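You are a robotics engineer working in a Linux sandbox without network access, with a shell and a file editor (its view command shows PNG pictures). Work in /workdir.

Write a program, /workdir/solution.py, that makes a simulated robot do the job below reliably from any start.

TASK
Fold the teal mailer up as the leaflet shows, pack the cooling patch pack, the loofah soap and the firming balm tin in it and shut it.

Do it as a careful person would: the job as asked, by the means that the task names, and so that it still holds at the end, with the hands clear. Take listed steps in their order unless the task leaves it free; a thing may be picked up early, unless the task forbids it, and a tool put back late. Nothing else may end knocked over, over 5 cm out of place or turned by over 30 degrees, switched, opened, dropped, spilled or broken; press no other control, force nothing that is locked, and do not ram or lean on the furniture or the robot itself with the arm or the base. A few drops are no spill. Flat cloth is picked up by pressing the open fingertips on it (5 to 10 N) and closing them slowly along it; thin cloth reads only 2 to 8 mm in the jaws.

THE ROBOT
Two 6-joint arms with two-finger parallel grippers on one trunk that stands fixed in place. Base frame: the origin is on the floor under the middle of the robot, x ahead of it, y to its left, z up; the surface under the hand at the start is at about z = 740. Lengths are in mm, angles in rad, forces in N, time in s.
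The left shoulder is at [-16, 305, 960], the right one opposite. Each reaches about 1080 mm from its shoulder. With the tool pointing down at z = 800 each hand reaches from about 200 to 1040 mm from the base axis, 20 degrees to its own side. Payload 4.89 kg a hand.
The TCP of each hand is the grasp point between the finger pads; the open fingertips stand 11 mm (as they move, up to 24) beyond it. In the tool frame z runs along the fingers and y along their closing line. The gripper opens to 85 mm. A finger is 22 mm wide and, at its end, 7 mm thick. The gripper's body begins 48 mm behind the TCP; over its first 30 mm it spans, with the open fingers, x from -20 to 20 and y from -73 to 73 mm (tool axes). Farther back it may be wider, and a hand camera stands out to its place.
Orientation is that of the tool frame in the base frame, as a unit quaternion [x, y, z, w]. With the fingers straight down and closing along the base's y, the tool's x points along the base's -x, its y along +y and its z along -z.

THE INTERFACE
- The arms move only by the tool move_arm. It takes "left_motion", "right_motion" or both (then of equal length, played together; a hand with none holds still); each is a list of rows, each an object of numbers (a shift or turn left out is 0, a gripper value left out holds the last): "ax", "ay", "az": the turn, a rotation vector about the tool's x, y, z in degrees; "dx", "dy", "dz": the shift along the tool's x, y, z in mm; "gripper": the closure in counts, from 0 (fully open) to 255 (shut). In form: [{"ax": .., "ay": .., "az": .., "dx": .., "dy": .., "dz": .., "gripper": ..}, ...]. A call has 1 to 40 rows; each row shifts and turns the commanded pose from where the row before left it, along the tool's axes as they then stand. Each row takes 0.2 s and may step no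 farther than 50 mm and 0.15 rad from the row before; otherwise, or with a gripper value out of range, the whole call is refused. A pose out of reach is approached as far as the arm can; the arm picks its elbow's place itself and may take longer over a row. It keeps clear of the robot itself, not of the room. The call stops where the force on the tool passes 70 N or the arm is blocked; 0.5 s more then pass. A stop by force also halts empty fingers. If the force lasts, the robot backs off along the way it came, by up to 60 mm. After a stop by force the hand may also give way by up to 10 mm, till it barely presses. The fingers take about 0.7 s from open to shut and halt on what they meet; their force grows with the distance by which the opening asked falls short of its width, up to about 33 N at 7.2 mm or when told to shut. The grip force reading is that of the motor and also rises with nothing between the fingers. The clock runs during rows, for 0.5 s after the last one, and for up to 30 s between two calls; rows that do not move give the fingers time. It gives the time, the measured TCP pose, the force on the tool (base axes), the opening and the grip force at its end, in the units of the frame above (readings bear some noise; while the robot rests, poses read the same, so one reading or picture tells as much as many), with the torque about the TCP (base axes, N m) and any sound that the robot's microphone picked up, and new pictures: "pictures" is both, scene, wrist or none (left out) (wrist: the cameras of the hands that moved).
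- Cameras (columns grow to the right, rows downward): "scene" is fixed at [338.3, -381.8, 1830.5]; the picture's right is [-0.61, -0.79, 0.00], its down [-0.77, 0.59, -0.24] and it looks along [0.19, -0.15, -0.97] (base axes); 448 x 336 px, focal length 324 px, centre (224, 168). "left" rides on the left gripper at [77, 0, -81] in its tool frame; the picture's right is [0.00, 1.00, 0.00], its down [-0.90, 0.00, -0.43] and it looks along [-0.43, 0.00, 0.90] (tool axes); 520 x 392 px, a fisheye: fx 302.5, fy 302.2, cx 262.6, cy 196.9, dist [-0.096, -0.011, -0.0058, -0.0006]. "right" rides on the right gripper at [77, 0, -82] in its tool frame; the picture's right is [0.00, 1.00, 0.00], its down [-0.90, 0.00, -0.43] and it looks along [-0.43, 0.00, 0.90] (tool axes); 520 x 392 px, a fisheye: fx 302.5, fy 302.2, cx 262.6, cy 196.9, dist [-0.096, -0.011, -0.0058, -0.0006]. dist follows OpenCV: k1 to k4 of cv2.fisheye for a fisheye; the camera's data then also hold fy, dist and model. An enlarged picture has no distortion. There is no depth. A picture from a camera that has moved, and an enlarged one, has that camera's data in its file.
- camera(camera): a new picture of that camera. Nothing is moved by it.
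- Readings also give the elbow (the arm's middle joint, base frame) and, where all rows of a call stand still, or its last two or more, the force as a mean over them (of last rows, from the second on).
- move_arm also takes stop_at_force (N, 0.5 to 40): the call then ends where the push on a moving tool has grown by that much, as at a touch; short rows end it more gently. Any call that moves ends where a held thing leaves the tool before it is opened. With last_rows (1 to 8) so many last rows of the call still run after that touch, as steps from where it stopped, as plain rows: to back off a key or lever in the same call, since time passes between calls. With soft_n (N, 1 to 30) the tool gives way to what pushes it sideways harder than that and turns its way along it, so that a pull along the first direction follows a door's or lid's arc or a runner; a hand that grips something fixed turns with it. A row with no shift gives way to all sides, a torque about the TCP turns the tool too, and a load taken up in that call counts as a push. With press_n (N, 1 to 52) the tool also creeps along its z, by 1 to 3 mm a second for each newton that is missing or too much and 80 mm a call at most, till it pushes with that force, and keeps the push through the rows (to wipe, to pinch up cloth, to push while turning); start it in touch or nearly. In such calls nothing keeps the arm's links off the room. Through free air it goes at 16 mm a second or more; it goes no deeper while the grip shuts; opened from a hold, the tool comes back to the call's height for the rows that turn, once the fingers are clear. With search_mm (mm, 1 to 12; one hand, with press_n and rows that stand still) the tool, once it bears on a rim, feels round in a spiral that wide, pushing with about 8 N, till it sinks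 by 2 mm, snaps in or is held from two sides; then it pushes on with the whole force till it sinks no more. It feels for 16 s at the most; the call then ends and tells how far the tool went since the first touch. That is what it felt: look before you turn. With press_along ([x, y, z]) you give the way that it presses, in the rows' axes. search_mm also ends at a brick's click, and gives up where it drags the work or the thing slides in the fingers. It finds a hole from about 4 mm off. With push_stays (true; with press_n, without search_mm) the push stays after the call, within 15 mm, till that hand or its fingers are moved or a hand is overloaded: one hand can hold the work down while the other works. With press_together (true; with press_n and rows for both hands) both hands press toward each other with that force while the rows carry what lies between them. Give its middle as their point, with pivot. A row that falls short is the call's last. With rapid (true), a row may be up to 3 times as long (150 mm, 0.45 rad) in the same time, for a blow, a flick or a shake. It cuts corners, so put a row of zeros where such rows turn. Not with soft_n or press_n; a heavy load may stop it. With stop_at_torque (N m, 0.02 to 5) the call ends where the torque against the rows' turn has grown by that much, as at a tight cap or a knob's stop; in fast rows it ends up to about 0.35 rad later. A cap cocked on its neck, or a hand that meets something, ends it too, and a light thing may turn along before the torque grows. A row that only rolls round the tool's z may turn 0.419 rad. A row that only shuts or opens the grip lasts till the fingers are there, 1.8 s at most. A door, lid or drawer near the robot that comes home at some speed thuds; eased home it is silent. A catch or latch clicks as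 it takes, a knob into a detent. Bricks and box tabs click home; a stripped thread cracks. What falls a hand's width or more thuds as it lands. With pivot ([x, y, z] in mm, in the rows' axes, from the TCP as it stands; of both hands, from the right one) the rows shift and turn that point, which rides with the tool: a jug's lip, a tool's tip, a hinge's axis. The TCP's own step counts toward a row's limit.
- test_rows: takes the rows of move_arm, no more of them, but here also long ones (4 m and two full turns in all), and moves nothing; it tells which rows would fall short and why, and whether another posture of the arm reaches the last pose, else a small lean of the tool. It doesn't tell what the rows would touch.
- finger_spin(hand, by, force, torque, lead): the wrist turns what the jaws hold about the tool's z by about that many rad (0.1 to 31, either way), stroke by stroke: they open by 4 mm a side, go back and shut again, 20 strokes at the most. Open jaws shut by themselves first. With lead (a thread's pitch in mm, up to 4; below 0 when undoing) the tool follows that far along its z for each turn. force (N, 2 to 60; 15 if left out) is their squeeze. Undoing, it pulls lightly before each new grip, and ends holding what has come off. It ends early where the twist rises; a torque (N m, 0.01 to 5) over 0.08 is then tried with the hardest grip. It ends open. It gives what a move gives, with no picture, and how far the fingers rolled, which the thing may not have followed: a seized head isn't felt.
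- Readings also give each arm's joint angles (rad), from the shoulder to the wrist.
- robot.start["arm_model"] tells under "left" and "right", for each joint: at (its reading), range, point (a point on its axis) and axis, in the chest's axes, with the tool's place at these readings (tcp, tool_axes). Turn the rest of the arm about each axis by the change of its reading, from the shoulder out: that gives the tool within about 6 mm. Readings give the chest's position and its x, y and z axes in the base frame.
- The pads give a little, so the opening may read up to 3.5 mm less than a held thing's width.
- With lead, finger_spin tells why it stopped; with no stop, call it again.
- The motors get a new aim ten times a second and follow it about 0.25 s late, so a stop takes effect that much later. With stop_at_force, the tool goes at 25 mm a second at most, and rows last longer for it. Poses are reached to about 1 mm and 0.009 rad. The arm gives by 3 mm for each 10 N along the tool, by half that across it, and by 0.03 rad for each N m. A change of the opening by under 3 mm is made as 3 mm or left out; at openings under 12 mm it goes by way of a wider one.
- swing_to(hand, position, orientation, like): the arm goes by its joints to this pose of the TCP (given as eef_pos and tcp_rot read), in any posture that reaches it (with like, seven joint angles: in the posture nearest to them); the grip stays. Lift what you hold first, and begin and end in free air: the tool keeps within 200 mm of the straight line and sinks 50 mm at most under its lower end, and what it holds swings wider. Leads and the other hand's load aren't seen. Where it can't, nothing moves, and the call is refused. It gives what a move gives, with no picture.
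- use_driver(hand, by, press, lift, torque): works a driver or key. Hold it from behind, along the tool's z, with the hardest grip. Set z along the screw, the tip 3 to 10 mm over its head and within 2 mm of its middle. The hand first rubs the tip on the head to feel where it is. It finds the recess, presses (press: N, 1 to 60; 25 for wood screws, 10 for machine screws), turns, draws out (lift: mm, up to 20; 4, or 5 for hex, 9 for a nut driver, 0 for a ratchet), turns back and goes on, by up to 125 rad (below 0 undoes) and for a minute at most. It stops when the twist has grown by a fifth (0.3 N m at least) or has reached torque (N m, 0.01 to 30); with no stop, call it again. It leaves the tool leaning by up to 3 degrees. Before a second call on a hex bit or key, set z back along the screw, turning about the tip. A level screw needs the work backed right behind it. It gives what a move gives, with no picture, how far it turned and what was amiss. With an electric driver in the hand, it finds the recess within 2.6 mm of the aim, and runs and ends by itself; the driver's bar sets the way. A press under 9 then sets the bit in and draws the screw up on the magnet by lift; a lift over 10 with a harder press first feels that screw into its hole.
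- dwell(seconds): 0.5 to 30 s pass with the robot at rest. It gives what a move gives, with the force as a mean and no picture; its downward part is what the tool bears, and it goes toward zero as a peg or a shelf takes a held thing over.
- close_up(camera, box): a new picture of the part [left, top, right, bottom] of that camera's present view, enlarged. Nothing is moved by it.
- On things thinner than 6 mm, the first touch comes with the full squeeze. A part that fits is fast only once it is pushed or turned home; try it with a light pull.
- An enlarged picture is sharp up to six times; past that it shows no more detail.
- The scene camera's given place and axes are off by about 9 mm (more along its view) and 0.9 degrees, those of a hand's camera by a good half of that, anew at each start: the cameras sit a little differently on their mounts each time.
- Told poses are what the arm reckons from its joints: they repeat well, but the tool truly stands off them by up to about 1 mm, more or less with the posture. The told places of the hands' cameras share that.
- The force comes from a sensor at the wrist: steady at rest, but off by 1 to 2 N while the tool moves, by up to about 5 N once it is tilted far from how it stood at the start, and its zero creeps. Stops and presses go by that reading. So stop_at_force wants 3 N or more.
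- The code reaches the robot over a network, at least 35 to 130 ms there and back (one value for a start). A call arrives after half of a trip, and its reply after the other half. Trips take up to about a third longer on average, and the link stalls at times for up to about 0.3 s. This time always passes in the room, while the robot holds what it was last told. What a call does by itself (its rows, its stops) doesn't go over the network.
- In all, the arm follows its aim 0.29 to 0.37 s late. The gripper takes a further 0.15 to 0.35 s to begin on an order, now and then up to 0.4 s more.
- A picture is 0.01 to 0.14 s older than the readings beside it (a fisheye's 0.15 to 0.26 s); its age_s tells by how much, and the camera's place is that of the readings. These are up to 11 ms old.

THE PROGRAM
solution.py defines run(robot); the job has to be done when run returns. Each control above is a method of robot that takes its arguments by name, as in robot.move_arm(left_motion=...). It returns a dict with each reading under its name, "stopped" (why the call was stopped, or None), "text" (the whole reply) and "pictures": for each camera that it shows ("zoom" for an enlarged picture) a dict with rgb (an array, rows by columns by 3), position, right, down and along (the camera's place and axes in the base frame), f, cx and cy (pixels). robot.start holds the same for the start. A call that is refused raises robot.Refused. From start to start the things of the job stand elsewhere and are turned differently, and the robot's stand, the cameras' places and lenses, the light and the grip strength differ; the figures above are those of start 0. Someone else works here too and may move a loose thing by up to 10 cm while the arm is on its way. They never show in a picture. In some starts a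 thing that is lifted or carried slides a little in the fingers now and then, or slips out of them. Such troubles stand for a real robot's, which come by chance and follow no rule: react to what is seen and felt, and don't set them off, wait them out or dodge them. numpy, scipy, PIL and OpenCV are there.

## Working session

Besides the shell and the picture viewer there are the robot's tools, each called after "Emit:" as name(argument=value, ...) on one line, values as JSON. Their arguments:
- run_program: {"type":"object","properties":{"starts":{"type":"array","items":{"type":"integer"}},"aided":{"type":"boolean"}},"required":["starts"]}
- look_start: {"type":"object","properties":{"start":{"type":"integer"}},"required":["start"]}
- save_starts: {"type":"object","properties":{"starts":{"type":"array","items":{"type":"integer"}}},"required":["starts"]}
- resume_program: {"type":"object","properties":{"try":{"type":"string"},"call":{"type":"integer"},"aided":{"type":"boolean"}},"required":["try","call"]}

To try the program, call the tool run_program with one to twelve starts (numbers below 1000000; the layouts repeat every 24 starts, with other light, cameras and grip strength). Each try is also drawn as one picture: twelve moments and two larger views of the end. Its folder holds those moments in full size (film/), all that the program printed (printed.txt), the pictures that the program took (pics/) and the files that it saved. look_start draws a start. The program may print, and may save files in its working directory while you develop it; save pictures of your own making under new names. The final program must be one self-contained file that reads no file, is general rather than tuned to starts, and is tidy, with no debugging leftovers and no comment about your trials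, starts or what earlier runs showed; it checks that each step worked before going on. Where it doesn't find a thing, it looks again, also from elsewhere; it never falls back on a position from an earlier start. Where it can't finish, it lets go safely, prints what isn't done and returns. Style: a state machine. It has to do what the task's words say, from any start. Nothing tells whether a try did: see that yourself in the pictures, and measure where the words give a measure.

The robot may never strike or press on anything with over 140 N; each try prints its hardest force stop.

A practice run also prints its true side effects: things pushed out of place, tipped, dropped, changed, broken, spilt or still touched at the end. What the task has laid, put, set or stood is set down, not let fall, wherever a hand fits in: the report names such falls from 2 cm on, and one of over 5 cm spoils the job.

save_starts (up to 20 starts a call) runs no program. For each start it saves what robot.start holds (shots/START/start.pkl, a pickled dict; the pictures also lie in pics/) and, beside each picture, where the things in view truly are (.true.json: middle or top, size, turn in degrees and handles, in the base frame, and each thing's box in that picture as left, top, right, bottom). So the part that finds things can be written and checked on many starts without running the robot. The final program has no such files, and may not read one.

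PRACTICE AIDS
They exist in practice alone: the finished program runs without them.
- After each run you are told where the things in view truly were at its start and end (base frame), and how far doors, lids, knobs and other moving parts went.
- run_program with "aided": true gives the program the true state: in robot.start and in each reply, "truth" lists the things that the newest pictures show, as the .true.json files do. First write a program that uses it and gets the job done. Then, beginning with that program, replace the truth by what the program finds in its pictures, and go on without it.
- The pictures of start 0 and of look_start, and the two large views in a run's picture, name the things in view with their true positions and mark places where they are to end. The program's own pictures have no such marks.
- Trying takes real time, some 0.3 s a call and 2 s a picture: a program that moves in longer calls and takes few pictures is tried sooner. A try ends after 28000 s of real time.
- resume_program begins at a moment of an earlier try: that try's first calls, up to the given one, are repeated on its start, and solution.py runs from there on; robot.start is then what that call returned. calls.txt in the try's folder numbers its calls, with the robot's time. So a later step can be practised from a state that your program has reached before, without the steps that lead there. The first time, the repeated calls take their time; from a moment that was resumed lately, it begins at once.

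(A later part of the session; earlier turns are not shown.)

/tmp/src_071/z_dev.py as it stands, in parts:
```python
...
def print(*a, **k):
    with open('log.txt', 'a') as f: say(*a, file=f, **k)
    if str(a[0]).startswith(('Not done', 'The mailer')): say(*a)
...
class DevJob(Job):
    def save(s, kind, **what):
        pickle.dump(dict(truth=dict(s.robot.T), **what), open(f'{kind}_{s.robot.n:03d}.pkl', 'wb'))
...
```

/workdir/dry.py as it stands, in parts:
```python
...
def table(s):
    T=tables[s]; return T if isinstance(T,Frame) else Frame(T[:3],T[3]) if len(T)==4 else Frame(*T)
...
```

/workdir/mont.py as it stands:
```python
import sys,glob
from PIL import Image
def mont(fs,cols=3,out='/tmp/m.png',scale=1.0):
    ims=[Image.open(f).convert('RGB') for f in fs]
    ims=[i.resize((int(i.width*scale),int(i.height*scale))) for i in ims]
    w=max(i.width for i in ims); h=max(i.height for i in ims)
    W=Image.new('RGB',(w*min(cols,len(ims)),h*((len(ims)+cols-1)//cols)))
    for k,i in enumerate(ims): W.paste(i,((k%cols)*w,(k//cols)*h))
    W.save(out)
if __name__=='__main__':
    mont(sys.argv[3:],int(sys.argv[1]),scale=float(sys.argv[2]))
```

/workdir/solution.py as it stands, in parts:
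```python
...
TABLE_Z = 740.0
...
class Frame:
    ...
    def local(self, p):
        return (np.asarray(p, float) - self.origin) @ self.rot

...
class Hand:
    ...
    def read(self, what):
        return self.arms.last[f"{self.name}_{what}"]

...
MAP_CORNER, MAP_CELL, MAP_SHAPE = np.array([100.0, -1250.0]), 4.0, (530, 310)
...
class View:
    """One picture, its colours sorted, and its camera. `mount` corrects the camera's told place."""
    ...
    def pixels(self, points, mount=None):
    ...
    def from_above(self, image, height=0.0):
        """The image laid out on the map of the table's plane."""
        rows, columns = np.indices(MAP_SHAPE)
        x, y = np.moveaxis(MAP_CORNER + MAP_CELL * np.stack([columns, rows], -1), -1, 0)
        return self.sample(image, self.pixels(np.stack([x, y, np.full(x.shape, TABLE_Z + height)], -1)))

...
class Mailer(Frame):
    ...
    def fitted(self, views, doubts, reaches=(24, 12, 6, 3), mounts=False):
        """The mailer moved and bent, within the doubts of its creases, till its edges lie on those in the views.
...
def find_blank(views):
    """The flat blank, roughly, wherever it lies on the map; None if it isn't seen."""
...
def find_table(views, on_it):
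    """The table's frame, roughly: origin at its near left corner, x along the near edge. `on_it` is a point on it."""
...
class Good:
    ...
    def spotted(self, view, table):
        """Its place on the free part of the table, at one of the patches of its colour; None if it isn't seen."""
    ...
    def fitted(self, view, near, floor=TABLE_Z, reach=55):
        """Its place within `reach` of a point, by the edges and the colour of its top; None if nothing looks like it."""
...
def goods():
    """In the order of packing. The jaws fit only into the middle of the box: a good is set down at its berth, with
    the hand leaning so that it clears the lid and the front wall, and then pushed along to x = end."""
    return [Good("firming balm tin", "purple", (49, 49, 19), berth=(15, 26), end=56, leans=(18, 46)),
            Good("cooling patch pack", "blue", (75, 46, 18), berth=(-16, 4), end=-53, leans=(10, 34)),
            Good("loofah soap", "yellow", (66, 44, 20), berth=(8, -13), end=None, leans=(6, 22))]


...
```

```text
truly, at the start (base frame, mm): teal mailer middle [716.0, -102.0, 741.0], turned -31.0 degrees; cooling patch pack middle [667.0, 309.0, 749.0], turned 125.0 degrees; teal mailer inside top [718.0, -99.0, 743.0], turned -31.0 degrees; loofah soap middle [408.0, 146.0, 750.0], turned -165.0 degrees; firming balm tin middle [907.0, -301.0, 749.0], turned -60.0 degrees; teal mailer left lid wing middle [716.0, 100.0, 741.0], turned to 0.0 degrees (shut 90.0, open 0.0); wiring chart middle [768.0, 457.0, 873.0], turned 135.0 degrees; teal mailer front wall middle [671.0, -176.0, 741.0], turned to 0.0 degrees (shut 90.0, open 0.0); teal mailer tuck flap middle [847.0, 116.0, 741.0], turned to -0.0 degrees (shut 90.0, open 0.0); teal mailer left back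 ear middle [662.0, 30.0, 741.0], turned to 0.0 degrees (shut 90.0, open 0.0); teal mailer left front ear middle [574.0, -116.0, 741.0], turned to -0.0 degrees (shut 90.0, open 0.0); teal mailer lid middle [805.0, 46.0, 741.0], turned to -0.0 degrees (shut 90.0, open 0.0); teal mailer right front ear middle [770.0, -235.0, 741.0], turned to -0.0 degrees (shut 90.0, open 0.0); teal mailer left outer wall middle [610.0, -38.0, 741.0], turned to -0.0 degrees (shut 90.0, open 0.0); teal mailer back wall middle [761.0, -28.0, 741.0], turned to -0.0 degrees (shut 90.0, open 0.0); teal mailer left inner wall middle [552.0, -4.0, 741.0], turned to 0.0 degrees (shut 90.0, open 0.0)
truly, at the end (base frame, mm): teal mailer left wall top middle [645.0, 82.0, 802.0], turned to 93.7 degrees (shut 90.0, open 0.0); teal mailer right wall top middle [705.0, -88.0, 802.0], turned to 93.7 degrees (shut 90.0, open 0.0); teal mailer left lid wing middle [649.0, 74.0, 778.0], turned to 90.1 degrees (shut 90.0, open 0.0); teal mailer right lid wing middle [703.0, -81.0, 778.0], turned to 89.1 degrees (shut 90.0, open 0.0); teal mailer left outer wall middle [644.0, 85.0, 772.0], turned to 89.6 degrees (shut 90.0, open 0.0); teal mailer left inner wall middle [647.0, 78.0, 772.0], turned to 85.6 degrees (shut 90.0, open 0.0); teal mailer right outer wall middle [706.0, -91.0, 772.0], turned to 89.6 degrees (shut 90.0, open 0.0); teal mailer right inner wall middle [704.0, -85.0, 772.0], turned to 85.7 degrees (shut 90.0, open 0.0); teal mailer lid middle [676.0, -3.0, 800.0], turned to 91.3 degrees (shut 90.0, open 0.0); teal mailer front wall middle [622.0, -22.0, 772.0], turned to 89.3 degrees (shut 90.0, open 0.0); teal mailer tuck flap middle [624.0, -21.0, 771.0], turned to 88.3 degrees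 (shut 90.0, open 0.0); teal mailer back wall middle [728.0, 15.0, 772.0], turned to 91.1 degrees (shut 90.0, open 0.0); wiring chart middle [768.0, 457.0, 873.0], turned 135.0 degrees
truly, parts that move: teal mailer left lid wing turns from 90 (shut) to 0 (open) degrees: 0 at the start, -1.4 to 155.9 on the way, 90.1 at the end; teal mailer front wall turns from 90 (shut) to 0 (open) degrees: 0 at the start, -3.3 to 137.8 on the way, 89.3 at the end; teal mailer tuck flap turns from 90 (shut) to 0 (open) degrees: -0 at the start, -0 to 117.8 on the way, 88.3 at the end; teal mailer left back ear turns from 90 (shut) to 0 (open) degrees: 0 at the start, -14.2 to 135.1 on the way, 89.5 at the end; teal mailer left front ear turns from 90 (shut) to 0 (open) degrees: -0 at the start, -6.1 to 137.1 on the way, 89.5 at the end; teal mailer lid turns from 90 (shut) to 0 (open) degrees: -0 at the start, -10.7 to 91.3 on the way, 91.3 at the end; teal mailer right front ear turns from 90 (shut) to 0 (open) degrees: -0 at the start, -6.1 to 138.3 on the way, 89.5 at the end; teal mailer left outer wall turns from 90 (shut) to 0 (open) degrees: -0 at the start, -0 to 90.5 on the way, 89.6 at the end
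Setback while trying to clear the way for the blank: the cooling patch pack doesn't sit square in the jaws
Setback while trying to clear the way for the blank: the cooling patch pack lies elsewhere now
The mailer is folded, packed and shut.

start 150: the program ran to its end; ended at 762 s after 345 calls; force stops 0; side effects: none; picture: runs/071_start150/film.png
truly, at the start (base frame, mm): teal mailer middle [433.0, -486.0, 741.0], turned -82.0 degrees; cooling patch pack middle [690.0, -102.0, 749.0], turned -7.0 degrees; teal mailer inside top [437.0, -485.0, 743.0], turned -82.0 degrees; loofah soap middle [647.0, -301.0, 750.0], turned -37.0 degrees; firming balm tin middle [466.0, -779.0, 749.0], turned -27.0 degrees; teal mailer right back ear middle [533.0, -588.0, 741.0], turned to 0.0 degrees (shut 90.0, open 0.0); teal mailer right outer wall middle [449.0, -609.0, 741.0], turned to -0.0 degrees (shut 90.0, open 0.0); teal mailer right wall top middle [454.0, -642.0, 741.0], turned to 0.0 degrees (shut 90.0, open 0.0); teal mailer right inner wall middle [458.0, -675.0, 741.0], turned to 0.0 degrees (shut 90.0, open 0.0); teal mailer right lid wing middle [618.0, -566.0, 741.0], turned to 0.0 degrees (shut 90.0, open 0.0); teal mailer back wall middle [519.0, -474.0, 741.0], turned to -0.0 degrees (shut 90.0, open 0.0); teal mailer right front ear middle [363.0, -611.0, 741.0], turned to -0.0 degrees (shut 90.0, open 0.0); teal mailer lid middle [604.0, -463.0, 741.0], turned to -0.0 degrees (shut 90.0, open 0.0); teal mailer front wall middle [347.0, -498.0, 741.0], turned to 0.0 degrees (shut 90.0, open 0.0); teal mailer tuck flap middle [685.0, -452.0, 741.0], turned to -0.0 degrees (shut 90.0, open 0.0); teal mailer left back ear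 middle [502.0, -361.0, 741.0], turned to 0.0 degrees (shut 90.0, open 0.0)
truly, at the end (base frame, mm): teal mailer left wall top middle [537.0, -5.0, 802.0], turned to 93.2 degrees (shut 90.0, open 0.0); teal mailer right wall top middle [532.0, -185.0, 802.0], turned to 92.8 degrees (shut 90.0, open 0.0); teal mailer left lid wing middle [538.0, -14.0, 778.0], turned to 92.3 degrees (shut 90.0, open 0.0); teal mailer right lid wing middle [533.0, -177.0, 778.0], turned to 89.5 degrees (shut 90.0, open 0.0); teal mailer left outer wall middle [537.0, -2.0, 772.0], turned to 89.6 degrees (shut 90.0, open 0.0); teal mailer left inner wall middle [537.0, -9.0, 772.0], turned to 86.1 degrees (shut 90.0, open 0.0); teal mailer right outer wall middle [532.0, -188.0, 772.0], turned to 89.6 degrees (shut 90.0, open 0.0); teal mailer right inner wall middle [532.0, -181.0, 772.0], turned to 86.6 degrees (shut 90.0, open 0.0); teal mailer lid middle [535.0, -95.0, 800.0], turned to 91.3 degrees (shut 90.0, open 0.0); teal mailer front wall middle [478.0, -93.0, 772.0], turned to 89.3 degrees (shut 90.0, open 0.0); teal mailer tuck flap middle [481.0, -93.0, 771.0], turned to 88.3 degrees (shut 90.0, open 0.0); teal mailer back wall middle [590.0, -97.0, 772.0], turned to 91.1 degrees (shut 90.0, open 0.0); wiring chart middle [866.0, -170.0, 873.0], turned 90.0 degrees
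truly, parts that move: teal mailer right back ear turns from 90 (shut) to 0 (open) degrees: 0 at the start, -13.9 to 138.1 on the way, 89.5 at the end; teal mailer right outer wall turns from 90 (shut) to 0 (open) degrees: -0 at the start, -0 to 90.4 on the way, 89.6 at the end; teal mailer right wall top turns from 90 (shut) to 0 (open) degrees: 0 at the start, -0.5 to 93.9 on the way, 92.8 at the end; teal mailer right inner wall turns from 90 (shut) to 0 (open) degrees: 0 at the start, 0 to 115.9 on the way, 86.6 at the end; teal mailer right lid wing turns from 90 (shut) to 0 (open) degrees: 0 at the start, -1.7 to 157.5 on the way, 89.5 at the end; teal mailer back wall turns from 90 (shut) to 0 (open) degrees: -0 at the start, -0.4 to 142.7 on the way, 91.1 at the end; teal mailer right front ear turns from 90 (shut) to 0 (open) degrees: -0 at the start, -14.2 to 138.3 on the way, 89.5 at the end; teal mailer lid turns from 90 (shut) to 0 (open) degrees: -0 at the start, -9.8 to 91.3 on the way, 91.3 at the end
Setback while trying to slide the blank to the table's edge: the fingertip caught on something
Setback while trying to slide the blank to the table's edge: the fingertip caught on something
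The mailer is folded, packed and shut.

start 151: the program ran to its end; ended at 748 s after 337 calls; force stops 0; side effects: none; picture: runs/071_start151/film.png
truly, at the start (base frame, mm): teal mailer middle [750.0, -44.0, 741.0], turned -28.0 degrees; cooling patch pack middle [482.0, 116.0, 749.0], turned 15.0 degrees; teal mailer inside top [752.0, -40.0, 743.0], turned -28.0 degrees; loofah soap middle [565.0, 183.0, 750.0], turned -149.0 degrees; firming balm tin middle [881.0, -237.0, 749.0], turned -90.0 degrees; teal mailer left lid wing middle [738.0, 158.0, 741.0], turned to 0.0 degrees (shut 90.0, open 0.0); teal mailer left back ear middle [688.0, 86.0, 741.0], turned to 0.0 degrees (shut 90.0, open 0.0); wiring chart middle [768.0, 457.0, 873.0], turned 135.0 degrees; teal mailer tuck flap middle [868.0, 181.0, 741.0], turned to -0.0 degrees (shut 90.0, open 0.0); teal mailer lid middle [830.0, 109.0, 741.0], turned to -0.0 degrees (shut 90.0, open 0.0); teal mailer front wall middle [710.0, -120.0, 741.0], turned to 0.0 degrees (shut 90.0, open 0.0); teal mailer left front ear middle [609.0, -66.0, 741.0], turned to -0.0 degrees (shut 90.0, open 0.0); teal mailer left inner wall middle [581.0, 45.0, 741.0], turned to 0.0 degrees (shut 90.0, open 0.0); teal mailer left wall top middle [610.0, 30.0, 741.0], turned to 0.0 degrees (shut 90.0, open 0.0); teal mailer left outer wall middle [640.0, 14.0, 741.0], turned to -0.0 degrees (shut 90.0, open 0.0); teal mailer back wall middle [791.0, 34.0, 741.0], turned to -0.0 degrees (shut 90.0, open 0.0)
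truly, at the end (base frame, mm): teal mailer left wall top middle [642.0, 81.0, 802.0], turned to 92.9 degrees (shut 90.0, open 0.0); teal mailer right wall top middle [700.0, -90.0, 802.0], turned to 93.5 degrees (shut 90.0, open 0.0); teal mailer left lid wing middle [645.0, 74.0, 778.0], turned to 89.2 degrees (shut 90.0, open 0.0); teal mailer right lid wing middle [698.0, -82.0, 778.0], turned to 91.2 degrees (shut 90.0, open 0.0); teal mailer left outer wall middle [641.0, 84.0, 772.0], turned to 89.6 degrees (shut 90.0, open 0.0); teal mailer left inner wall middle [644.0, 77.0, 772.0], turned to 86.4 degrees (shut 90.0, open 0.0); teal mailer right outer wall middle [701.0, -93.0, 772.0], turned to 89.6 degrees (shut 90.0, open 0.0); teal mailer right inner wall middle [699.0, -87.0, 772.0], turned to 85.8 degrees (shut 90.0, open 0.0); teal mailer lid middle [671.0, -5.0, 800.0], turned to 91.3 degrees (shut 90.0, open 0.0); teal mailer front wall middle [617.0, -23.0, 772.0], turned to 89.3 degrees (shut 90.0, open 0.0); teal mailer tuck flap middle [620.0, -22.0, 771.0], turned to 88.3 degrees (shut 90.0, open 0.0); teal mailer back wall middle [724.0, 13.0, 772.0], turned to 91.1 degrees (shut 90.0, open 0.0); wiring chart middle [768.0, 457.0, 873.0], turned 135.0 degrees
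truly, parts that move: teal mailer left lid wing turns from 90 (shut) to 0 (open) degrees: 0 at the start, -1.5 to 154.3 on the way, 89.2 at the end; teal mailer left back ear turns from 90 (shut) to 0 (open) degrees: 0 at the start, -14.4 to 138.5 on the way, 89.5 at the end; teal mailer tuck flap turns from 90 (shut) to 0 (open) degrees: -0 at the start, -0 to 117 on the way, 88.3 at the end; teal mailer lid turns from 90 (shut) to 0 (open) degrees: -0 at the start, -10.6 to 91.3 on the way, 91.3 at the end; teal mailer front wall turns from 90 (shut) to 0 (open) degrees: 0 at the start, -3.2 to 141.4 on the way, 89.3 at the end; teal mailer left front ear turns from 90 (shut) to 0 (open) degrees: -0 at the start, -13.7 to 138 on the way, 89.5 at the end; teal mailer left inner wall turns from 90 (shut) to 0 (open) degrees: 0 at the start, 0 to 107.3 on the way, 86.4 at the end; teal mailer left wall top turns from 90 (shut) to 0 (open) degrees: 0 at the start, 0 to 98.8 on the way, 92.9 at the end
The mailer is folded, packed and shut.

start 152: the program ran to its end; ended at 862 s after 404 calls; force stops 0; side effects: none; picture: runs/071_start152/film.png
truly, at the start (base frame, mm): teal mailer middle [699.0, -79.0, 741.0], turned -70.0 degrees; cooling patch pack middle [443.0, 31.0, 749.0], turned 168.0 degrees; teal mailer inside top [702.0, -78.0, 743.0], turned -70.0 degrees; loofah soap middle [526.0, 103.0, 750.0], turned -8.0 degrees; firming balm tin middle [1029.0, -105.0, 749.0], turned 91.0 degrees; teal mailer left inner wall middle [635.0, 101.0, 741.0], turned to 0.0 degrees (shut 90.0, open 0.0); teal mailer left wall top middle [646.0, 70.0, 741.0], turned to 0.0 degrees (shut 90.0, open 0.0); teal mailer right front ear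 middle [656.0, -216.0, 741.0], turned to -0.0 degrees (shut 90.0, open 0.0); teal mailer left front ear middle [579.0, 0.0, 741.0], turned to -0.0 degrees (shut 90.0, open 0.0); teal mailer left outer wall middle [657.0, 38.0, 741.0], turned to -0.0 degrees (shut 90.0, open 0.0); wiring chart middle [768.0, 386.0, 873.0], turned 135.0 degrees; teal mailer front wall middle [617.0, -108.0, 741.0], turned to 0.0 degrees (shut 90.0, open 0.0); teal mailer right wall top middle [751.0, -228.0, 741.0], turned to 0.0 degrees (shut 90.0, open 0.0); teal mailer right outer wall middle [740.0, -196.0, 741.0], turned to -0.0 degrees (shut 90.0, open 0.0); teal mailer right inner wall middle [763.0, -259.0, 741.0], turned to 0.0 degrees (shut 90.0, open 0.0); teal mailer left back ear middle [741.0, 58.0, 741.0], turned to 0.0 degrees (shut 90.0, open 0.0)
truly, at the end (base frame, mm): teal mailer left wall top middle [636.0, 17.0, 802.0], turned to 93.6 degrees (shut 90.0, open 0.0); teal mailer right wall top middle [692.0, -155.0, 803.0], turned to 85.5 degrees (shut 90.0, open 0.0); teal mailer left lid wing middle [640.0, 9.0, 778.0], turned to 90.7 degrees (shut 90.0, open 0.0); teal mailer right lid wing middle [690.0, -147.0, 778.0], turned to 89.1 degrees (shut 90.0, open 0.0); teal mailer left outer wall middle [635.0, 20.0, 772.0], turned to 89.6 degrees (shut 90.0, open 0.0); teal mailer right outer wall middle [693.0, -158.0, 772.0], turned to 89.6 degrees (shut 90.0, open 0.0); teal mailer left inner wall middle [638.0, 13.0, 772.0], turned to 85.7 degrees (shut 90.0, open 0.0); teal mailer right inner wall middle [691.0, -151.0, 773.0], turned to 93.8 degrees (shut 90.0, open 0.0); teal mailer lid middle [665.0, -69.0, 800.0], turned to 91.0 degrees (shut 90.0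, open 0.0); teal mailer tuck flap middle [613.0, -86.0, 771.0], turned to 88.6 degrees (shut 90.0, open 0.0); teal mailer front wall middle [610.0, -87.0, 772.0], turned to 89.2 degrees (shut 90.0, open 0.0); teal mailer back wall middle [717.0, -52.0, 772.0], turned to 91.1 degrees (shut 90.0, open 0.0); wiring chart middle [768.0, 386.0, 873.0], turned 135.0 degrees
truly, parts that move: teal mailer left inner wall turns from 90 (shut) to 0 (open) degrees: 0 at the start, 0 to 107.1 on the way, 85.7 at the end; teal mailer left wall top turns from 90 (shut) to 0 (open) degrees: 0 at the start, 0 to 99.2 on the way, 93.6 at the end; teal mailer right front ear turns from 90 (shut) to 0 (open) degrees: -0 at the start, -10.6 to 137.9 on the way, 89.5 at the end; teal mailer left front ear turns from 90 (shut) to 0 (open) degrees: -0 at the start, -10.6 to 139.5 on the way, 89.5 at the end; teal mailer left outer wall turns from 90 (shut) to 0 (open) degrees: -0 at the start, -0 to 90.4 on the way, 89.6 at the end; teal mailer front wall turns from 90 (shut) to 0 (open) degrees: 0 at the start, -3.2 to 140 on the way, 89.2 at the end; teal mailer right wall top turns from 90 (shut) to 0 (open) degrees: 0 at the start, -0.5 to 86.7 on the way, 85.5 at the end; teal mailer right outer wall turns from 90 (shut) to 0 (open) degrees: -0 at the start, -0 to 90.4 on the way, 89.6 at the end
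Setback while trying to clear the way for the blank: stopped in row 6 (left hand): the held thing left the tool; the commanded pose is now the measured one
Setback while trying to pack the goods: the loofah soap lies elsewhere now
Setback while trying to pack the goods: the loofah soap doesn't sit square in the jaws
Setback while trying to pack the goods: the loofah soap lies elsewhere now
Setback while trying to pack the goods: stopped in row 6 (left hand): the held thing left the tool; the commanded pose is now the measured one
Setback while trying to pack the goods: the loofah soap lies elsewhere now
The mailer is folded, packed and shut.

start 153: the program ran to its end; ended at 790 s after 333 calls; force stops 0; side effects: none; picture: runs/071_start153/film.png
truly, at the start (base frame, mm): teal mailer middle [734.0, 91.0, 741.0], turned -19.0 degrees; cooling patch pack middle [563.0, 356.0, 749.0], turned 53.0 degrees; teal mailer inside top [735.0, 94.0, 743.0], turned -19.0 degrees; loofah soap middle [419.0, 309.0, 750.0], turned -97.0 degrees; firming balm tin middle [1046.0, -174.0, 749.0], turned 58.0 degrees; teal mailer left front ear middle [597.0, 48.0, 741.0], turned to -0.0 degrees (shut 90.0, open 0.0); teal mailer front wall middle [705.0, 9.0, 741.0], turned to 0.0 degrees (shut 90.0, open 0.0); teal mailer left lid wing middle [693.0, 289.0, 741.0], turned to 0.0 degrees (shut 90.0, open 0.0); teal mailer left back ear middle [654.0, 210.0, 741.0], turned to 0.0 degrees (shut 90.0, open 0.0); teal mailer left inner wall middle [554.0, 154.0, 741.0], turned to 0.0 degrees (shut 90.0, open 0.0); teal mailer left wall top middle [585.0, 143.0, 741.0], turned to 0.0 degrees (shut 90.0, open 0.0); teal mailer left outer wall middle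 [617.0, 132.0, 741.0], turned to -0.0 degrees (shut 90.0, open 0.0); teal mailer right front ear middle [814.0, -28.0, 741.0], turned to -0.0 degrees (shut 90.0, open 0.0); teal mailer lid middle [791.0, 253.0, 741.0], turned to -0.0 degrees (shut 90.0, open 0.0); teal mailer tuck flap middle [818.0, 331.0, 741.0], turned to -0.0 degrees (shut 90.0, open 0.0); wiring chart middle [768.0, 598.0, 873.0], turned 135.0 degrees
truly, at the end (base frame, mm): teal mailer left wall top middle [645.0, 186.0, 802.0], turned to 92.9 degrees (shut 90.0, open 0.0); teal mailer right wall top middle [713.0, 19.0, 802.0], turned to 93.5 degrees (shut 90.0, open 0.0); teal mailer left lid wing middle [648.0, 179.0, 778.0], turned to 89.0 degrees (shut 90.0, open 0.0); teal mailer right lid wing middle [710.0, 27.0, 778.0], turned to 90.7 degrees (shut 90.0, open 0.0); teal mailer left outer wall middle [644.0, 189.0, 772.0], turned to 89.6 degrees (shut 90.0, open 0.0); teal mailer right outer wall middle [714.0, 16.0, 772.0], turned to 89.6 degrees (shut 90.0, open 0.0); teal mailer left inner wall middle [646.0, 182.0, 772.0], turned to 86.4 degrees (shut 90.0, open 0.0); teal mailer right inner wall middle [711.0, 22.0, 772.0], turned to 85.9 degrees (shut 90.0, open 0.0); teal mailer lid middle [679.0, 103.0, 800.0], turned to 91.0 degrees (shut 90.0, open 0.0); teal mailer tuck flap middle [629.0, 82.0, 771.0], turned to 88.6 degrees (shut 90.0, open 0.0); teal mailer front wall middle [626.0, 81.0, 772.0], turned to 89.2 degrees (shut 90.0, open 0.0); teal mailer back wall middle [731.0, 123.0, 772.0], turned to 91.1 degrees (shut 90.0, open 0.0)
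truly, parts that move: teal mailer left front ear turns from 90 (shut) to 0 (open) degrees: -0 at the start, -10.4 to 140.9 on the way, 89.5 at the end; teal mailer front wall turns from 90 (shut) to 0 (open) degrees: 0 at the start, -3.2 to 139.9 on the way, 89.2 at the end; teal mailer left lid wing turns from 90 (shut) to 0 (open) degrees: 0 at the start, -1.4 to 153.6 on the way, 89 at the end; teal mailer left back ear turns from 90 (shut) to 0 (open) degrees: 0 at the start, -13.3 to 134.7 on the way, 89.5 at the end; teal mailer left inner wall turns from 90 (shut) to 0 (open) degrees: 0 at the start, 0 to 107 on the way, 86.4 at the end; teal mailer left wall top turns from 90 (shut) to 0 (open) degrees: 0 at the start, 0 to 98.7 on the way, 92.9 at the end; teal mailer left outer wall turns from 90 (shut) to 0 (open) degrees: -0 at the start, -0 to 90.4 on the way, 89.6 at the end; teal mailer right front ear turns from 90 (shut) to 0 (open) degrees: -0 at the start, -10.4 to 139.1 on the way, 89.5 at the end
The mailer is folded, packed and shut.

start 154: the program ran to its end; ended at 746 s after 328 calls; force stops 0; side effects: none; picture: runs/071_start154/film.png
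truly, at the start (base frame, mm): teal mailer middle [748.0, -1.0, 741.0], turned -46.0 degrees; cooling patch pack middle [499.0, 368.0, 749.0], turned 53.0 degrees; teal mailer inside top [750.0, 2.0, 743.0], turned -46.0 degrees; loofah soap middle [519.0, 220.0, 750.0], turned -122.0 degrees; firming balm tin middle [1021.0, -157.0, 749.0], turned -144.0 degrees; teal mailer front wall middle [685.0, -61.0, 741.0], turned to 0.0 degrees (shut 90.0, open 0.0); teal mailer left front ear middle [606.0, 22.0, 741.0], turned to -0.0 degrees (shut 90.0, open 0.0); teal mailer right front ear middle [766.0, -143.0, 741.0], turned to -0.0 degrees (shut 90.0, open 0.0); teal mailer left inner wall middle [615.0, 137.0, 741.0], turned to 0.0 degrees (shut 90.0, open 0.0); teal mailer left wall top middle [638.0, 113.0, 741.0], turned to 0.0 degrees (shut 90.0, open 0.0); teal mailer left outer wall middle [662.0, 88.0, 741.0], turned to -0.0 degrees (shut 90.0, open 0.0); teal mailer left back ear middle [730.0, 141.0, 741.0], turned to 0.0 degrees (shut 90.0, open 0.0); teal mailer right outer wall middle [834.0, -90.0, 741.0], turned to -0.0 degrees (shut 90.0, open 0.0); teal mailer right wall top middle [857.0, -115.0, 741.0], turned to 0.0 degrees (shut 90.0, open 0.0); teal mailer left lid wing middle [800.0, 194.0, 741.0], turned to 0.0 degrees (shut 90.0, open 0.0); teal mailer right inner wall middle [880.0, -139.0, 741.0], turned to 0.0 degrees (shut 90.0, open 0.0)
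truly, at the end (base frame, mm): teal mailer left wall top middle [654.0, 137.0, 802.0], turned to 93.6 degrees (shut 90.0, open 0.0); teal mailer right wall top middle [716.0, -32.0, 802.0], turned to 93.1 degrees (shut 90.0, open 0.0); teal mailer left lid wing middle [657.0, 130.0, 778.0], turned to 90.2 degrees (shut 90.0, open 0.0); teal mailer right lid wing middle [714.0, -24.0, 778.0], turned to 89.0 degrees (shut 90.0, open 0.0); teal mailer left outer wall middle [653.0, 140.0, 772.0], turned to 89.6 degrees (shut 90.0, open 0.0); teal mailer right outer wall middle [718.0, -35.0, 772.0], turned to 89.6 degrees (shut 90.0, open 0.0); teal mailer left inner wall middle [655.0, 134.0, 772.0], turned to 85.7 degrees (shut 90.0, open 0.0); teal mailer right inner wall middle [715.0, -28.0, 772.0], turned to 86.2 degrees (shut 90.0, open 0.0); teal mailer lid middle [686.0, 53.0, 800.0], turned to 91.3 degrees (shut 90.0, open 0.0); teal mailer front wall middle [632.0, 33.0, 772.0], turned to 89.3 degrees (shut 90.0, open 0.0); teal mailer tuck flap middle [635.0, 34.0, 771.0], turned to 88.3 degrees (shut 90.0, open 0.0); teal mailer back wall middle [738.0, 72.0, 772.0], turned to 91.1 degrees (shut 90.0, open 0.0); wiring chart middle [768.0, 528.0, 873.0], turned 135.0 degrees
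truly, parts that move: teal mailer front wall turns from 90 (shut) to 0 (open) degrees: 0 at the start, -3.2 to 139.7 on the way, 89.3 at the end; teal mailer left front ear turns from 90 (shut) to 0 (open) degrees: -0 at the start, -9.9 to 139.2 on the way, 89.5 at the end; teal mailer right front ear turns from 90 (shut) to 0 (open) degrees: -0 at the start, -9.9 to 140.4 on the way, 89.5 at the end; teal mailer left inner wall turns from 90 (shut) to 0 (open) degrees: 0 at the start, 0 to 108.6 on the way, 85.7 at the end; teal mailer left wall top turns from 90 (shut) to 0 (open) degrees: 0 at the start, 0 to 98.6 on the way, 93.6 at the end; teal mailer left outer wall turns from 90 (shut) to 0 (open) degrees: -0 at the start, -0 to 90.4 on the way, 89.6 at the end; teal mailer left back ear turns from 90 (shut) to 0 (open) degrees: 0 at the start, -10.3 to 133.1 on the way, 89.5 at the end; teal mailer right outer wall turns from 90 (shut) to 0 (open) degrees: -0 at the start, -0 to 90.4 on the way, 89.6 at the end
The mailer is folded, packed and shut.

start 155: the program ran to its end; ended at 884 s after 383 calls; force stops 0; side effects: none; picture: runs/071_start155/film.png
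truly, at the start (base frame, mm): teal mailer middle [461.0, -473.0, 741.0], turned -110.0 degrees; cooling patch pack middle [688.0, -303.0, 749.0], turned 27.0 degrees; teal mailer inside top [464.0, -475.0, 743.0], turned -110.0 degrees; loofah soap middle [417.0, -131.0, 750.0], turned 8.0 degrees; firming balm tin middle [496.0, -883.0, 749.0], turned 127.0 degrees; teal mailer back wall middle [543.0, -502.0, 741.0], turned to -0.0 degrees (shut 90.0, open 0.0); teal mailer right back ear middle [503.0, -610.0, 741.0], turned to 0.0 degrees (shut 90.0, open 0.0); teal mailer right outer wall middle [419.0, -590.0, 741.0], turned to -0.0 degrees (shut 90.0, open 0.0); teal mailer front wall middle [379.0, -444.0, 741.0], turned to 0.0 degrees (shut 90.0, open 0.0); teal mailer right wall top middle [408.0, -622.0, 741.0], turned to 0.0 degrees (shut 90.0, open 0.0); teal mailer lid middle [623.0, -531.0, 741.0], turned to -0.0 degrees (shut 90.0, open 0.0); teal mailer right front ear middle [341.0, -553.0, 741.0], turned to -0.0 degrees (shut 90.0, open 0.0); teal mailer right lid wing middle [589.0, -630.0, 741.0], turned to 0.0 degrees (shut 90.0, open 0.0); teal mailer left back ear middle [580.0, -394.0, 741.0], turned to 0.0 degrees (shut 90.0, open 0.0); teal mailer left outer wall middle [502.0, -356.0, 741.0], turned to -0.0 degrees (shut 90.0, open 0.0); teal mailer right inner wall middle [397.0, -653.0, 741.0], turned to 0.0 degrees (shut 90.0, open 0.0)
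truly, at the end (base frame, mm): teal mailer right wall top middle [511.0, -183.0, 802.0], turned to 92.9 degrees (shut 90.0, open 0.0); teal mailer left wall top middle [519.0, -3.0, 802.0], turned to 93.7 degrees (shut 90.0, open 0.0); teal mailer right lid wing middle [511.0, -175.0, 778.0], turned to 89.0 degrees (shut 90.0, open 0.0); teal mailer left lid wing middle [519.0, -11.0, 778.0], turned to 89.0 degrees (shut 90.0, open 0.0); teal mailer right outer wall middle [511.0, -186.0, 772.0], turned to 89.6 degrees (shut 90.0, open 0.0); teal mailer left outer wall middle [519.0, 1.0, 772.0], turned to 89.6 degrees (shut 90.0, open 0.0); teal mailer right inner wall middle [511.0, -179.0, 772.0], turned to 86.4 degrees (shut 90.0, open 0.0); teal mailer left inner wall middle [518.0, -7.0, 772.0], turned to 85.6 degrees (shut 90.0, open 0.0); teal mailer lid middle [515.0, -93.0, 801.0], turned to 90.6 degrees (shut 90.0, open 0.0); teal mailer tuck flap middle [461.0, -91.0, 772.0], turned to 89.0 degrees (shut 90.0, open 0.0); teal mailer front wall middle [458.0, -90.0, 772.0], turned to 89.2 degrees (shut 90.0, open 0.0); teal mailer back wall middle [571.0, -95.0, 772.0], turned to 91.1 degrees (shut 90.0, open 0.0); wiring chart middle [866.0, -170.0, 873.0], turned 90.0 degrees
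truly, parts that move: teal mailer back wall turns from 90 (shut) to 0 (open) degrees: -0 at the start, -0.3 to 143.4 on the way, 91.1 at the end; teal mailer right back ear turns from 90 (shut) to 0 (open) degrees: 0 at the start, -15.9 to 137.7 on the way, 89.5 at the end; teal mailer right outer wall turns from 90 (shut) to 0 (open) degrees: -0 at the start, -0 to 90.4 on the way, 89.6 at the end; teal mailer front wall turns from 90 (shut) to 0 (open) degrees: 0 at the start, -3.1 to 142 on the way, 89.2 at the end; teal mailer right wall top turns from 90 (shut) to 0 (open) degrees: 0 at the start, -1.4 to 94.2 on the way, 92.9 at the end; teal mailer lid turns from 90 (shut) to 0 (open) degrees: -0 at the start, -9.8 to 90.6 on the way, 90.6 at the end; teal mailer right front ear turns from 90 (shut) to 0 (open) degrees: -0 at the start, -14.8 to 143.5 on the way, 89.5 at the end; teal mailer right lid wing turns from 90 (shut) to 0 (open) degrees: 0 at the start, -0.1 to 159.6 on the way, 89 at the end
Setback while trying to slide the blank to the table's edge: the fingertip caught on something
Setback while trying to slide the blank to the table's edge: the fingertip caught on something
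Setback while trying to roll both sides over till they lock: the side's walls aren't in the jaws
The mailer is folded, packed and shut.
```

View /workdir/runs/071_start146/film.png

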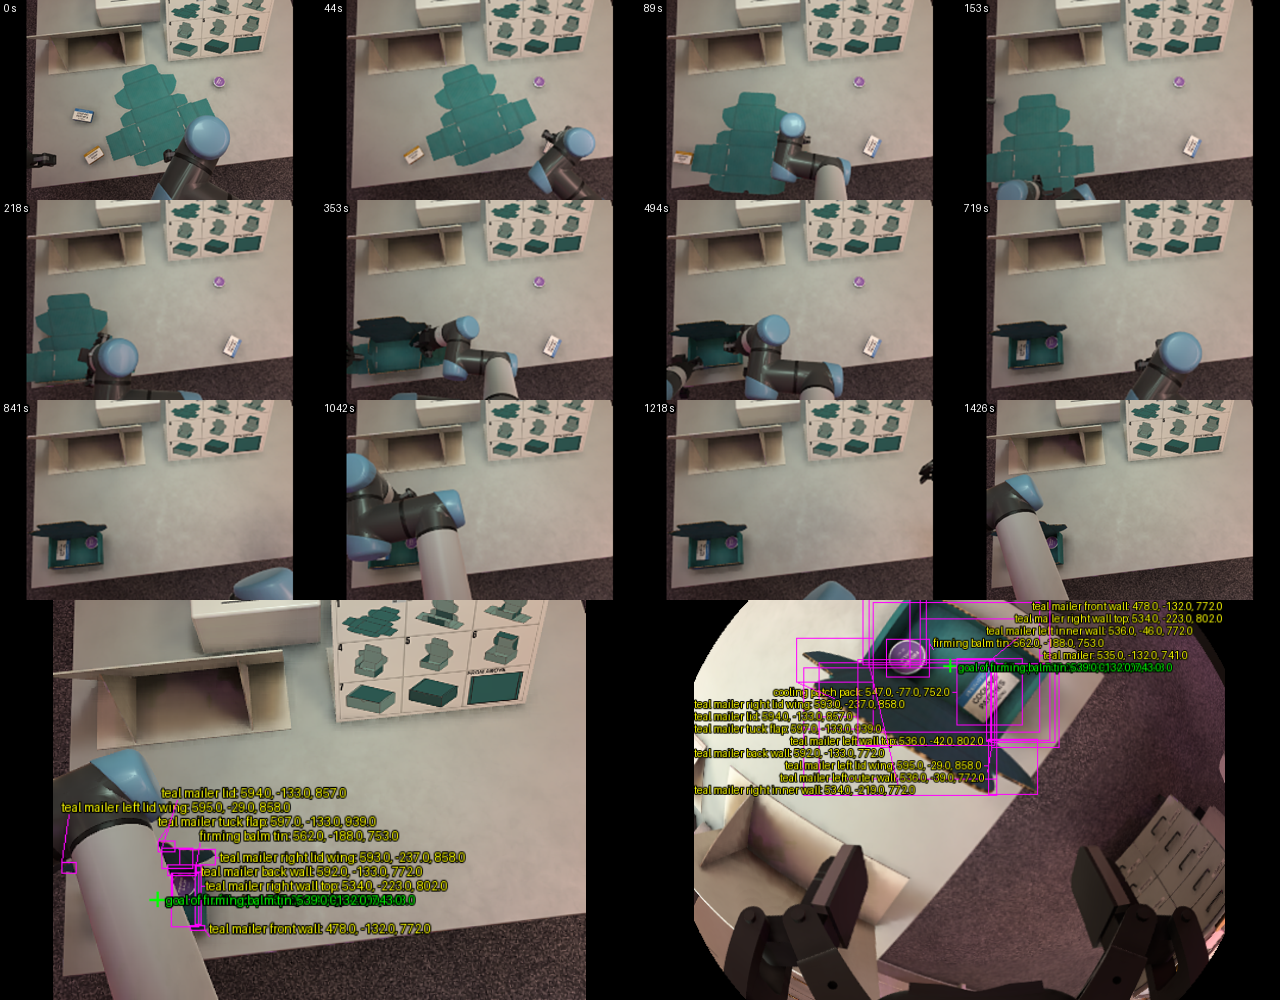

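```bash
cd /workdir; ls runs/071_start146/pics | grep png | head -70 | tr '\n' ' '; head -75 runs/071_start146/calls.txt | tr '\n' ';'
```

```text
000_left.png 000_right.png 000_scene.png 001_scene.png 002_left.png 003_right.png 007_right.png 010_right.png 012_right.png 015_right.png 018_right.png 031_right.png 038_right.png 049_right.png 060_right.png 067_right.png 075_right.png 079_left.png 081_left.png 083_left.png 086_left.png 087_right.png 103_left.png 104_right.png 118_left.png 119_right.png 136_left.png 137_right.png 147_left.png 148_right.png 165_left.png 166_right.png 183_left.png 184_right.png 215_left.png 216_right.png 244_left.png 245_right.png 259_right.png 262_right.png 275_right.png 282_right.png 285_right.png 298_right.png 305_right.png 309_right.png 315_right.png 318_right.png 321_right.png 324_right.png 328_right.png 330_right.png 333_right.png 339_right.png 342_right.png 345_right.png 349_right.png 352_right.png 354_right.png 357_right.png 363_right.png 367_right.png 370_right.png 373_right.png 376_right.png 378_right.png 381_right.png 388_right.png 391_right.png 394_right.png 1 0.1 s camera;2 0.2 s camera;3 0.3 s camera;4 5.1 s move_arm;5 8.0 s move_arm;6 8.1 s camera;7 12.2 s move_arm;8 12.3 s camera;9 15.1 s move_arm;10 15.2 s camera;11 19.7 s move_arm;12 19.8 s camera;13 25.5 s move_arm;14 25.6 s camera;15 27.4 s move_arm;16 29.1 s move_arm;17 31.5 s move_arm;18 32.7 s move_arm;19 37.8 s move_arm;20 40.4 s move_arm;21 42.7 s move_arm;22 44.2 s move_arm;23 48.5 s move_arm;24 48.5 s camera;25 50.4 s move_arm;26 52.0 s move_arm;27 53.3 s move_arm;28 56.3 s move_arm;29 56.4 s camera;30 59.3 s move_arm;31 61.4 s move_arm;32 76.5 s move_arm;33 78.6 s move_arm;34 80.2 s move_arm;35 81.9 s move_arm;36 84.1 s move_arm;37 84.2 s camera;38 86.8 s move_arm;39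 89.0 s move_arm;40 92.3 s move_arm;41 94.9 s move_arm;42 96.4 s move_arm;43 98.2 s move_arm;44 100.3 s move_arm;45 100.4 s camera;46 103.3 s move_arm;47 105.3 s move_arm;48 110.5 s move_arm;49 112.1 s move_arm;50 114.4 s move_arm;51 114.5 s camera;52 117.4 s move_arm;53 119.5 s move_arm;54 123.5 s move_arm;55 125.1 s move_arm;56 127.6 s move_arm;57 127.7 s camera;58 131.0 s move_arm;59 135.5 s move_arm;60 135.6 s camera;61 139.8 s move_arm;62 139.8 s camera;63 142.6 s move_arm;64 142.8 s camera;65 146.8 s move_arm;66 146.9 s camera;67 147.0 s camera;68 153.1 s move_arm;69 155.3 s move_arm;70 157.0 s move_arm;71 159.0 s move_arm;72 162.9 s move_arm;73 164.7 s move_arm;74 171.6 s move_arm;75 176.5 s move_arm;
```

```bash
cd /workdir; python3 mont.py 3 1 runs/071_start146/pics/{002_left,003_right,007_right,010_right,012_right,015_right,018_right,031_right,038_right}.png; cat runs/071_start146/pics/031_right.json
```

```text
{"position": [465.7, -94.6, 929.7], "right": [0.8812, 0.4727, 0.0015], "down": [0.3836, -0.7168, 0.5823], "along": [0.2764, -0.5126, -0.8129], "f": 302.5, "cx": 262.6, "cy": 196.9, "fy": 302.2, "dist": [-0.096, -0.011, -0.0058, -0.0006], "model": "fisheye", "age_s": 0.191}
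```

View /tmp/m.png

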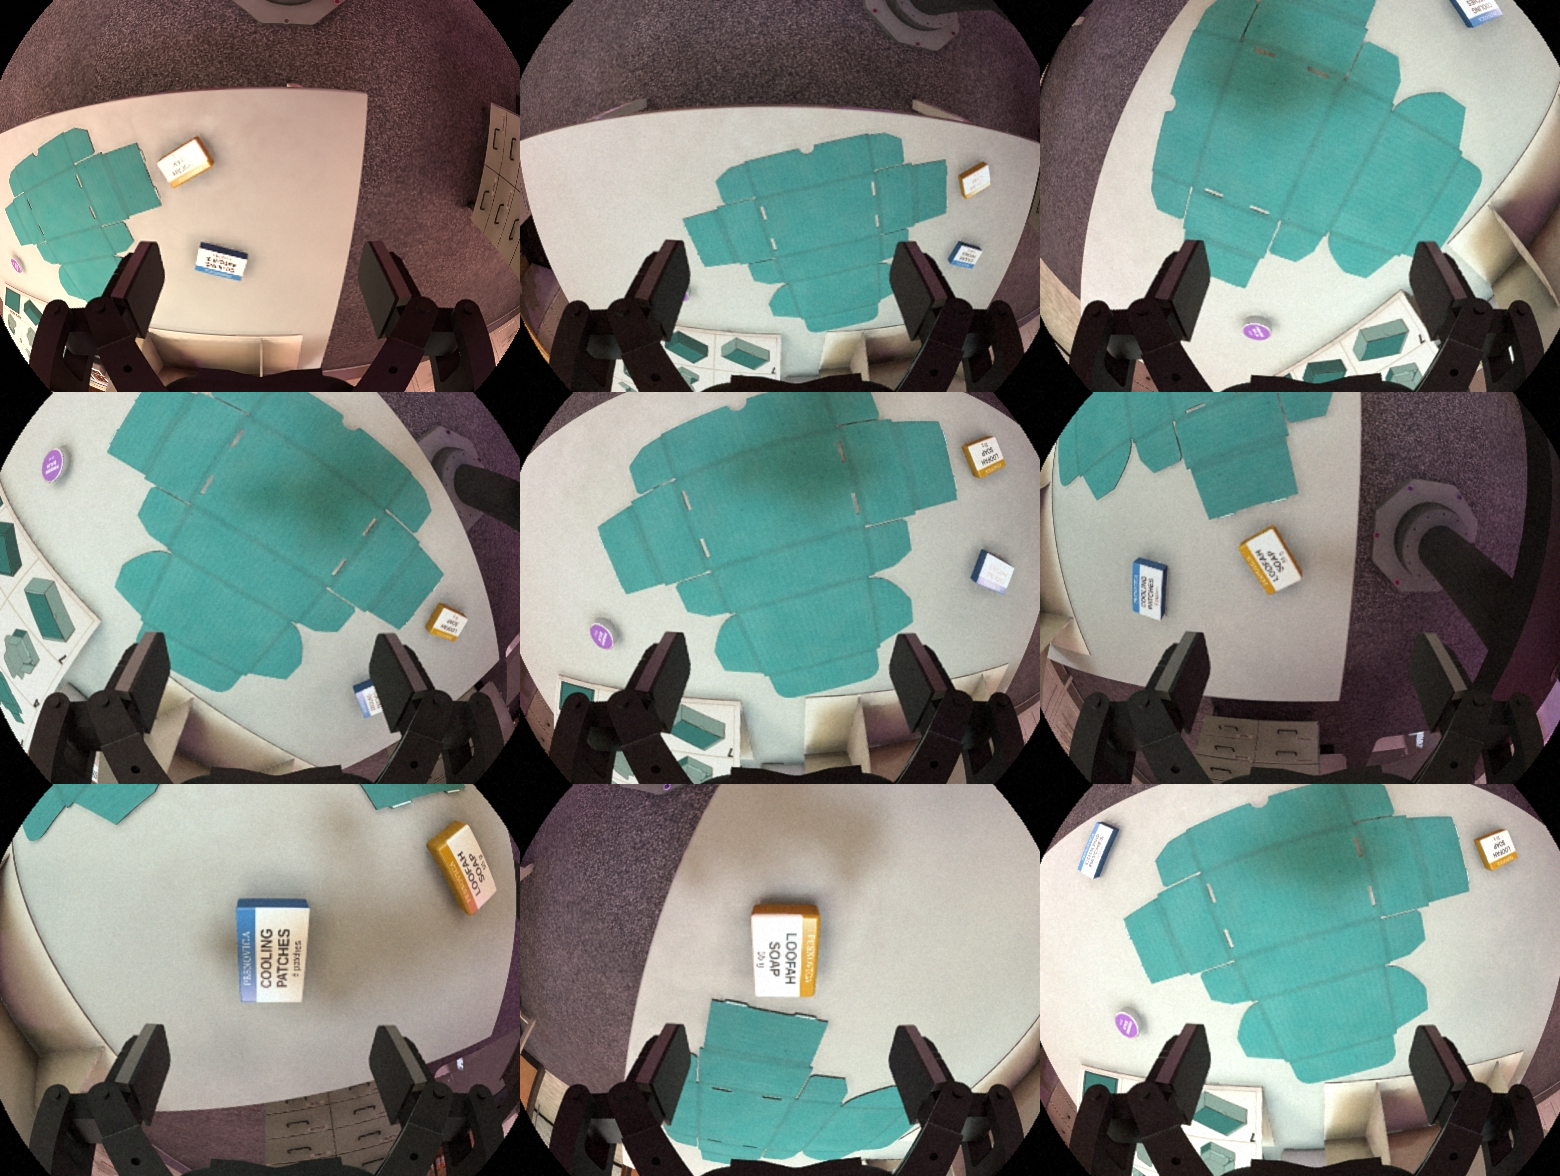

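```bash
cd /workdir; cat > /tmp/r146.py <<'EOF'
import json,sys,numpy as np
from PIL import Image
exec(open('/workdir/runs/071_start146/solution.py').read())
np.set_printoptions(precision=1,suppress=True)
def load(f):
    p=json.load(open(f+'.json')); p['rgb']=np.array(Image.open(f+'.png').convert('RGB')); return View(f.split('_')[-1],p,np.zeros(6))
d='/workdir/runs/071_start146/pics/'
views=[load(d+n) for n in ('001_scene','002_left','003_right')]
box=find_blank(views); table=find_table(views,box.point(0,55,0)); print(table.origin,table.yaw)
v=load(d+'031_right'); g=goods()[2]
mask = cv2.dilate((v.from_above(v.colours[g.colour], g.height) > 0.4).astype(np.uint8), None)
_, _, stats, middles = cv2.connectedComponentsWithStats(mask)
for k in np.argsort(-stats[1:, cv2.CC_STAT_AREA]) + 1:
    point = np.append(MAP_CORNER + MAP_CELL * middles[k], TABLE_Z)
    f=g.fitted(v,point)
    print(stats[k,4],point,table.local(point),f and (f.origin,f.yaw), v.pixels(point))
print(g.spotted(v,table).origin)
im=v.picture['rgb'].copy(); im[v.colours['yellow']]=(255,0,0)
Image.fromarray(np.hstack([v.picture['rgb'],im])).save('/tmp/m.png')
EOF
python3 /tmp/r146.py
```

```text
[417.4  51.3 740. ] -90.0
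994 [ 155.6 -687.8  740. ] [ 739.2 -261.7    0. ] None [  8.8 286.6]
373 [  461.7 -1103.8   740. ] [1155.1   44.3    0. ] (array([  405.7, -1112.8,   740. ]), 264.0) [114.6 384.8]
186 [  421.8 -1152.2   740. ] [1203.5    4.4    0. ] (array([  403.8, -1130.2,   740. ]), 266.0) [104.  382.3]
136 [ 520.9 -171.2  740. ] [222.5 103.6   0. ] (array([ 515.9, -184.2,  740. ]), 298.0) [280.  147.8]
[  405.7 -1112.8   740. ]
```

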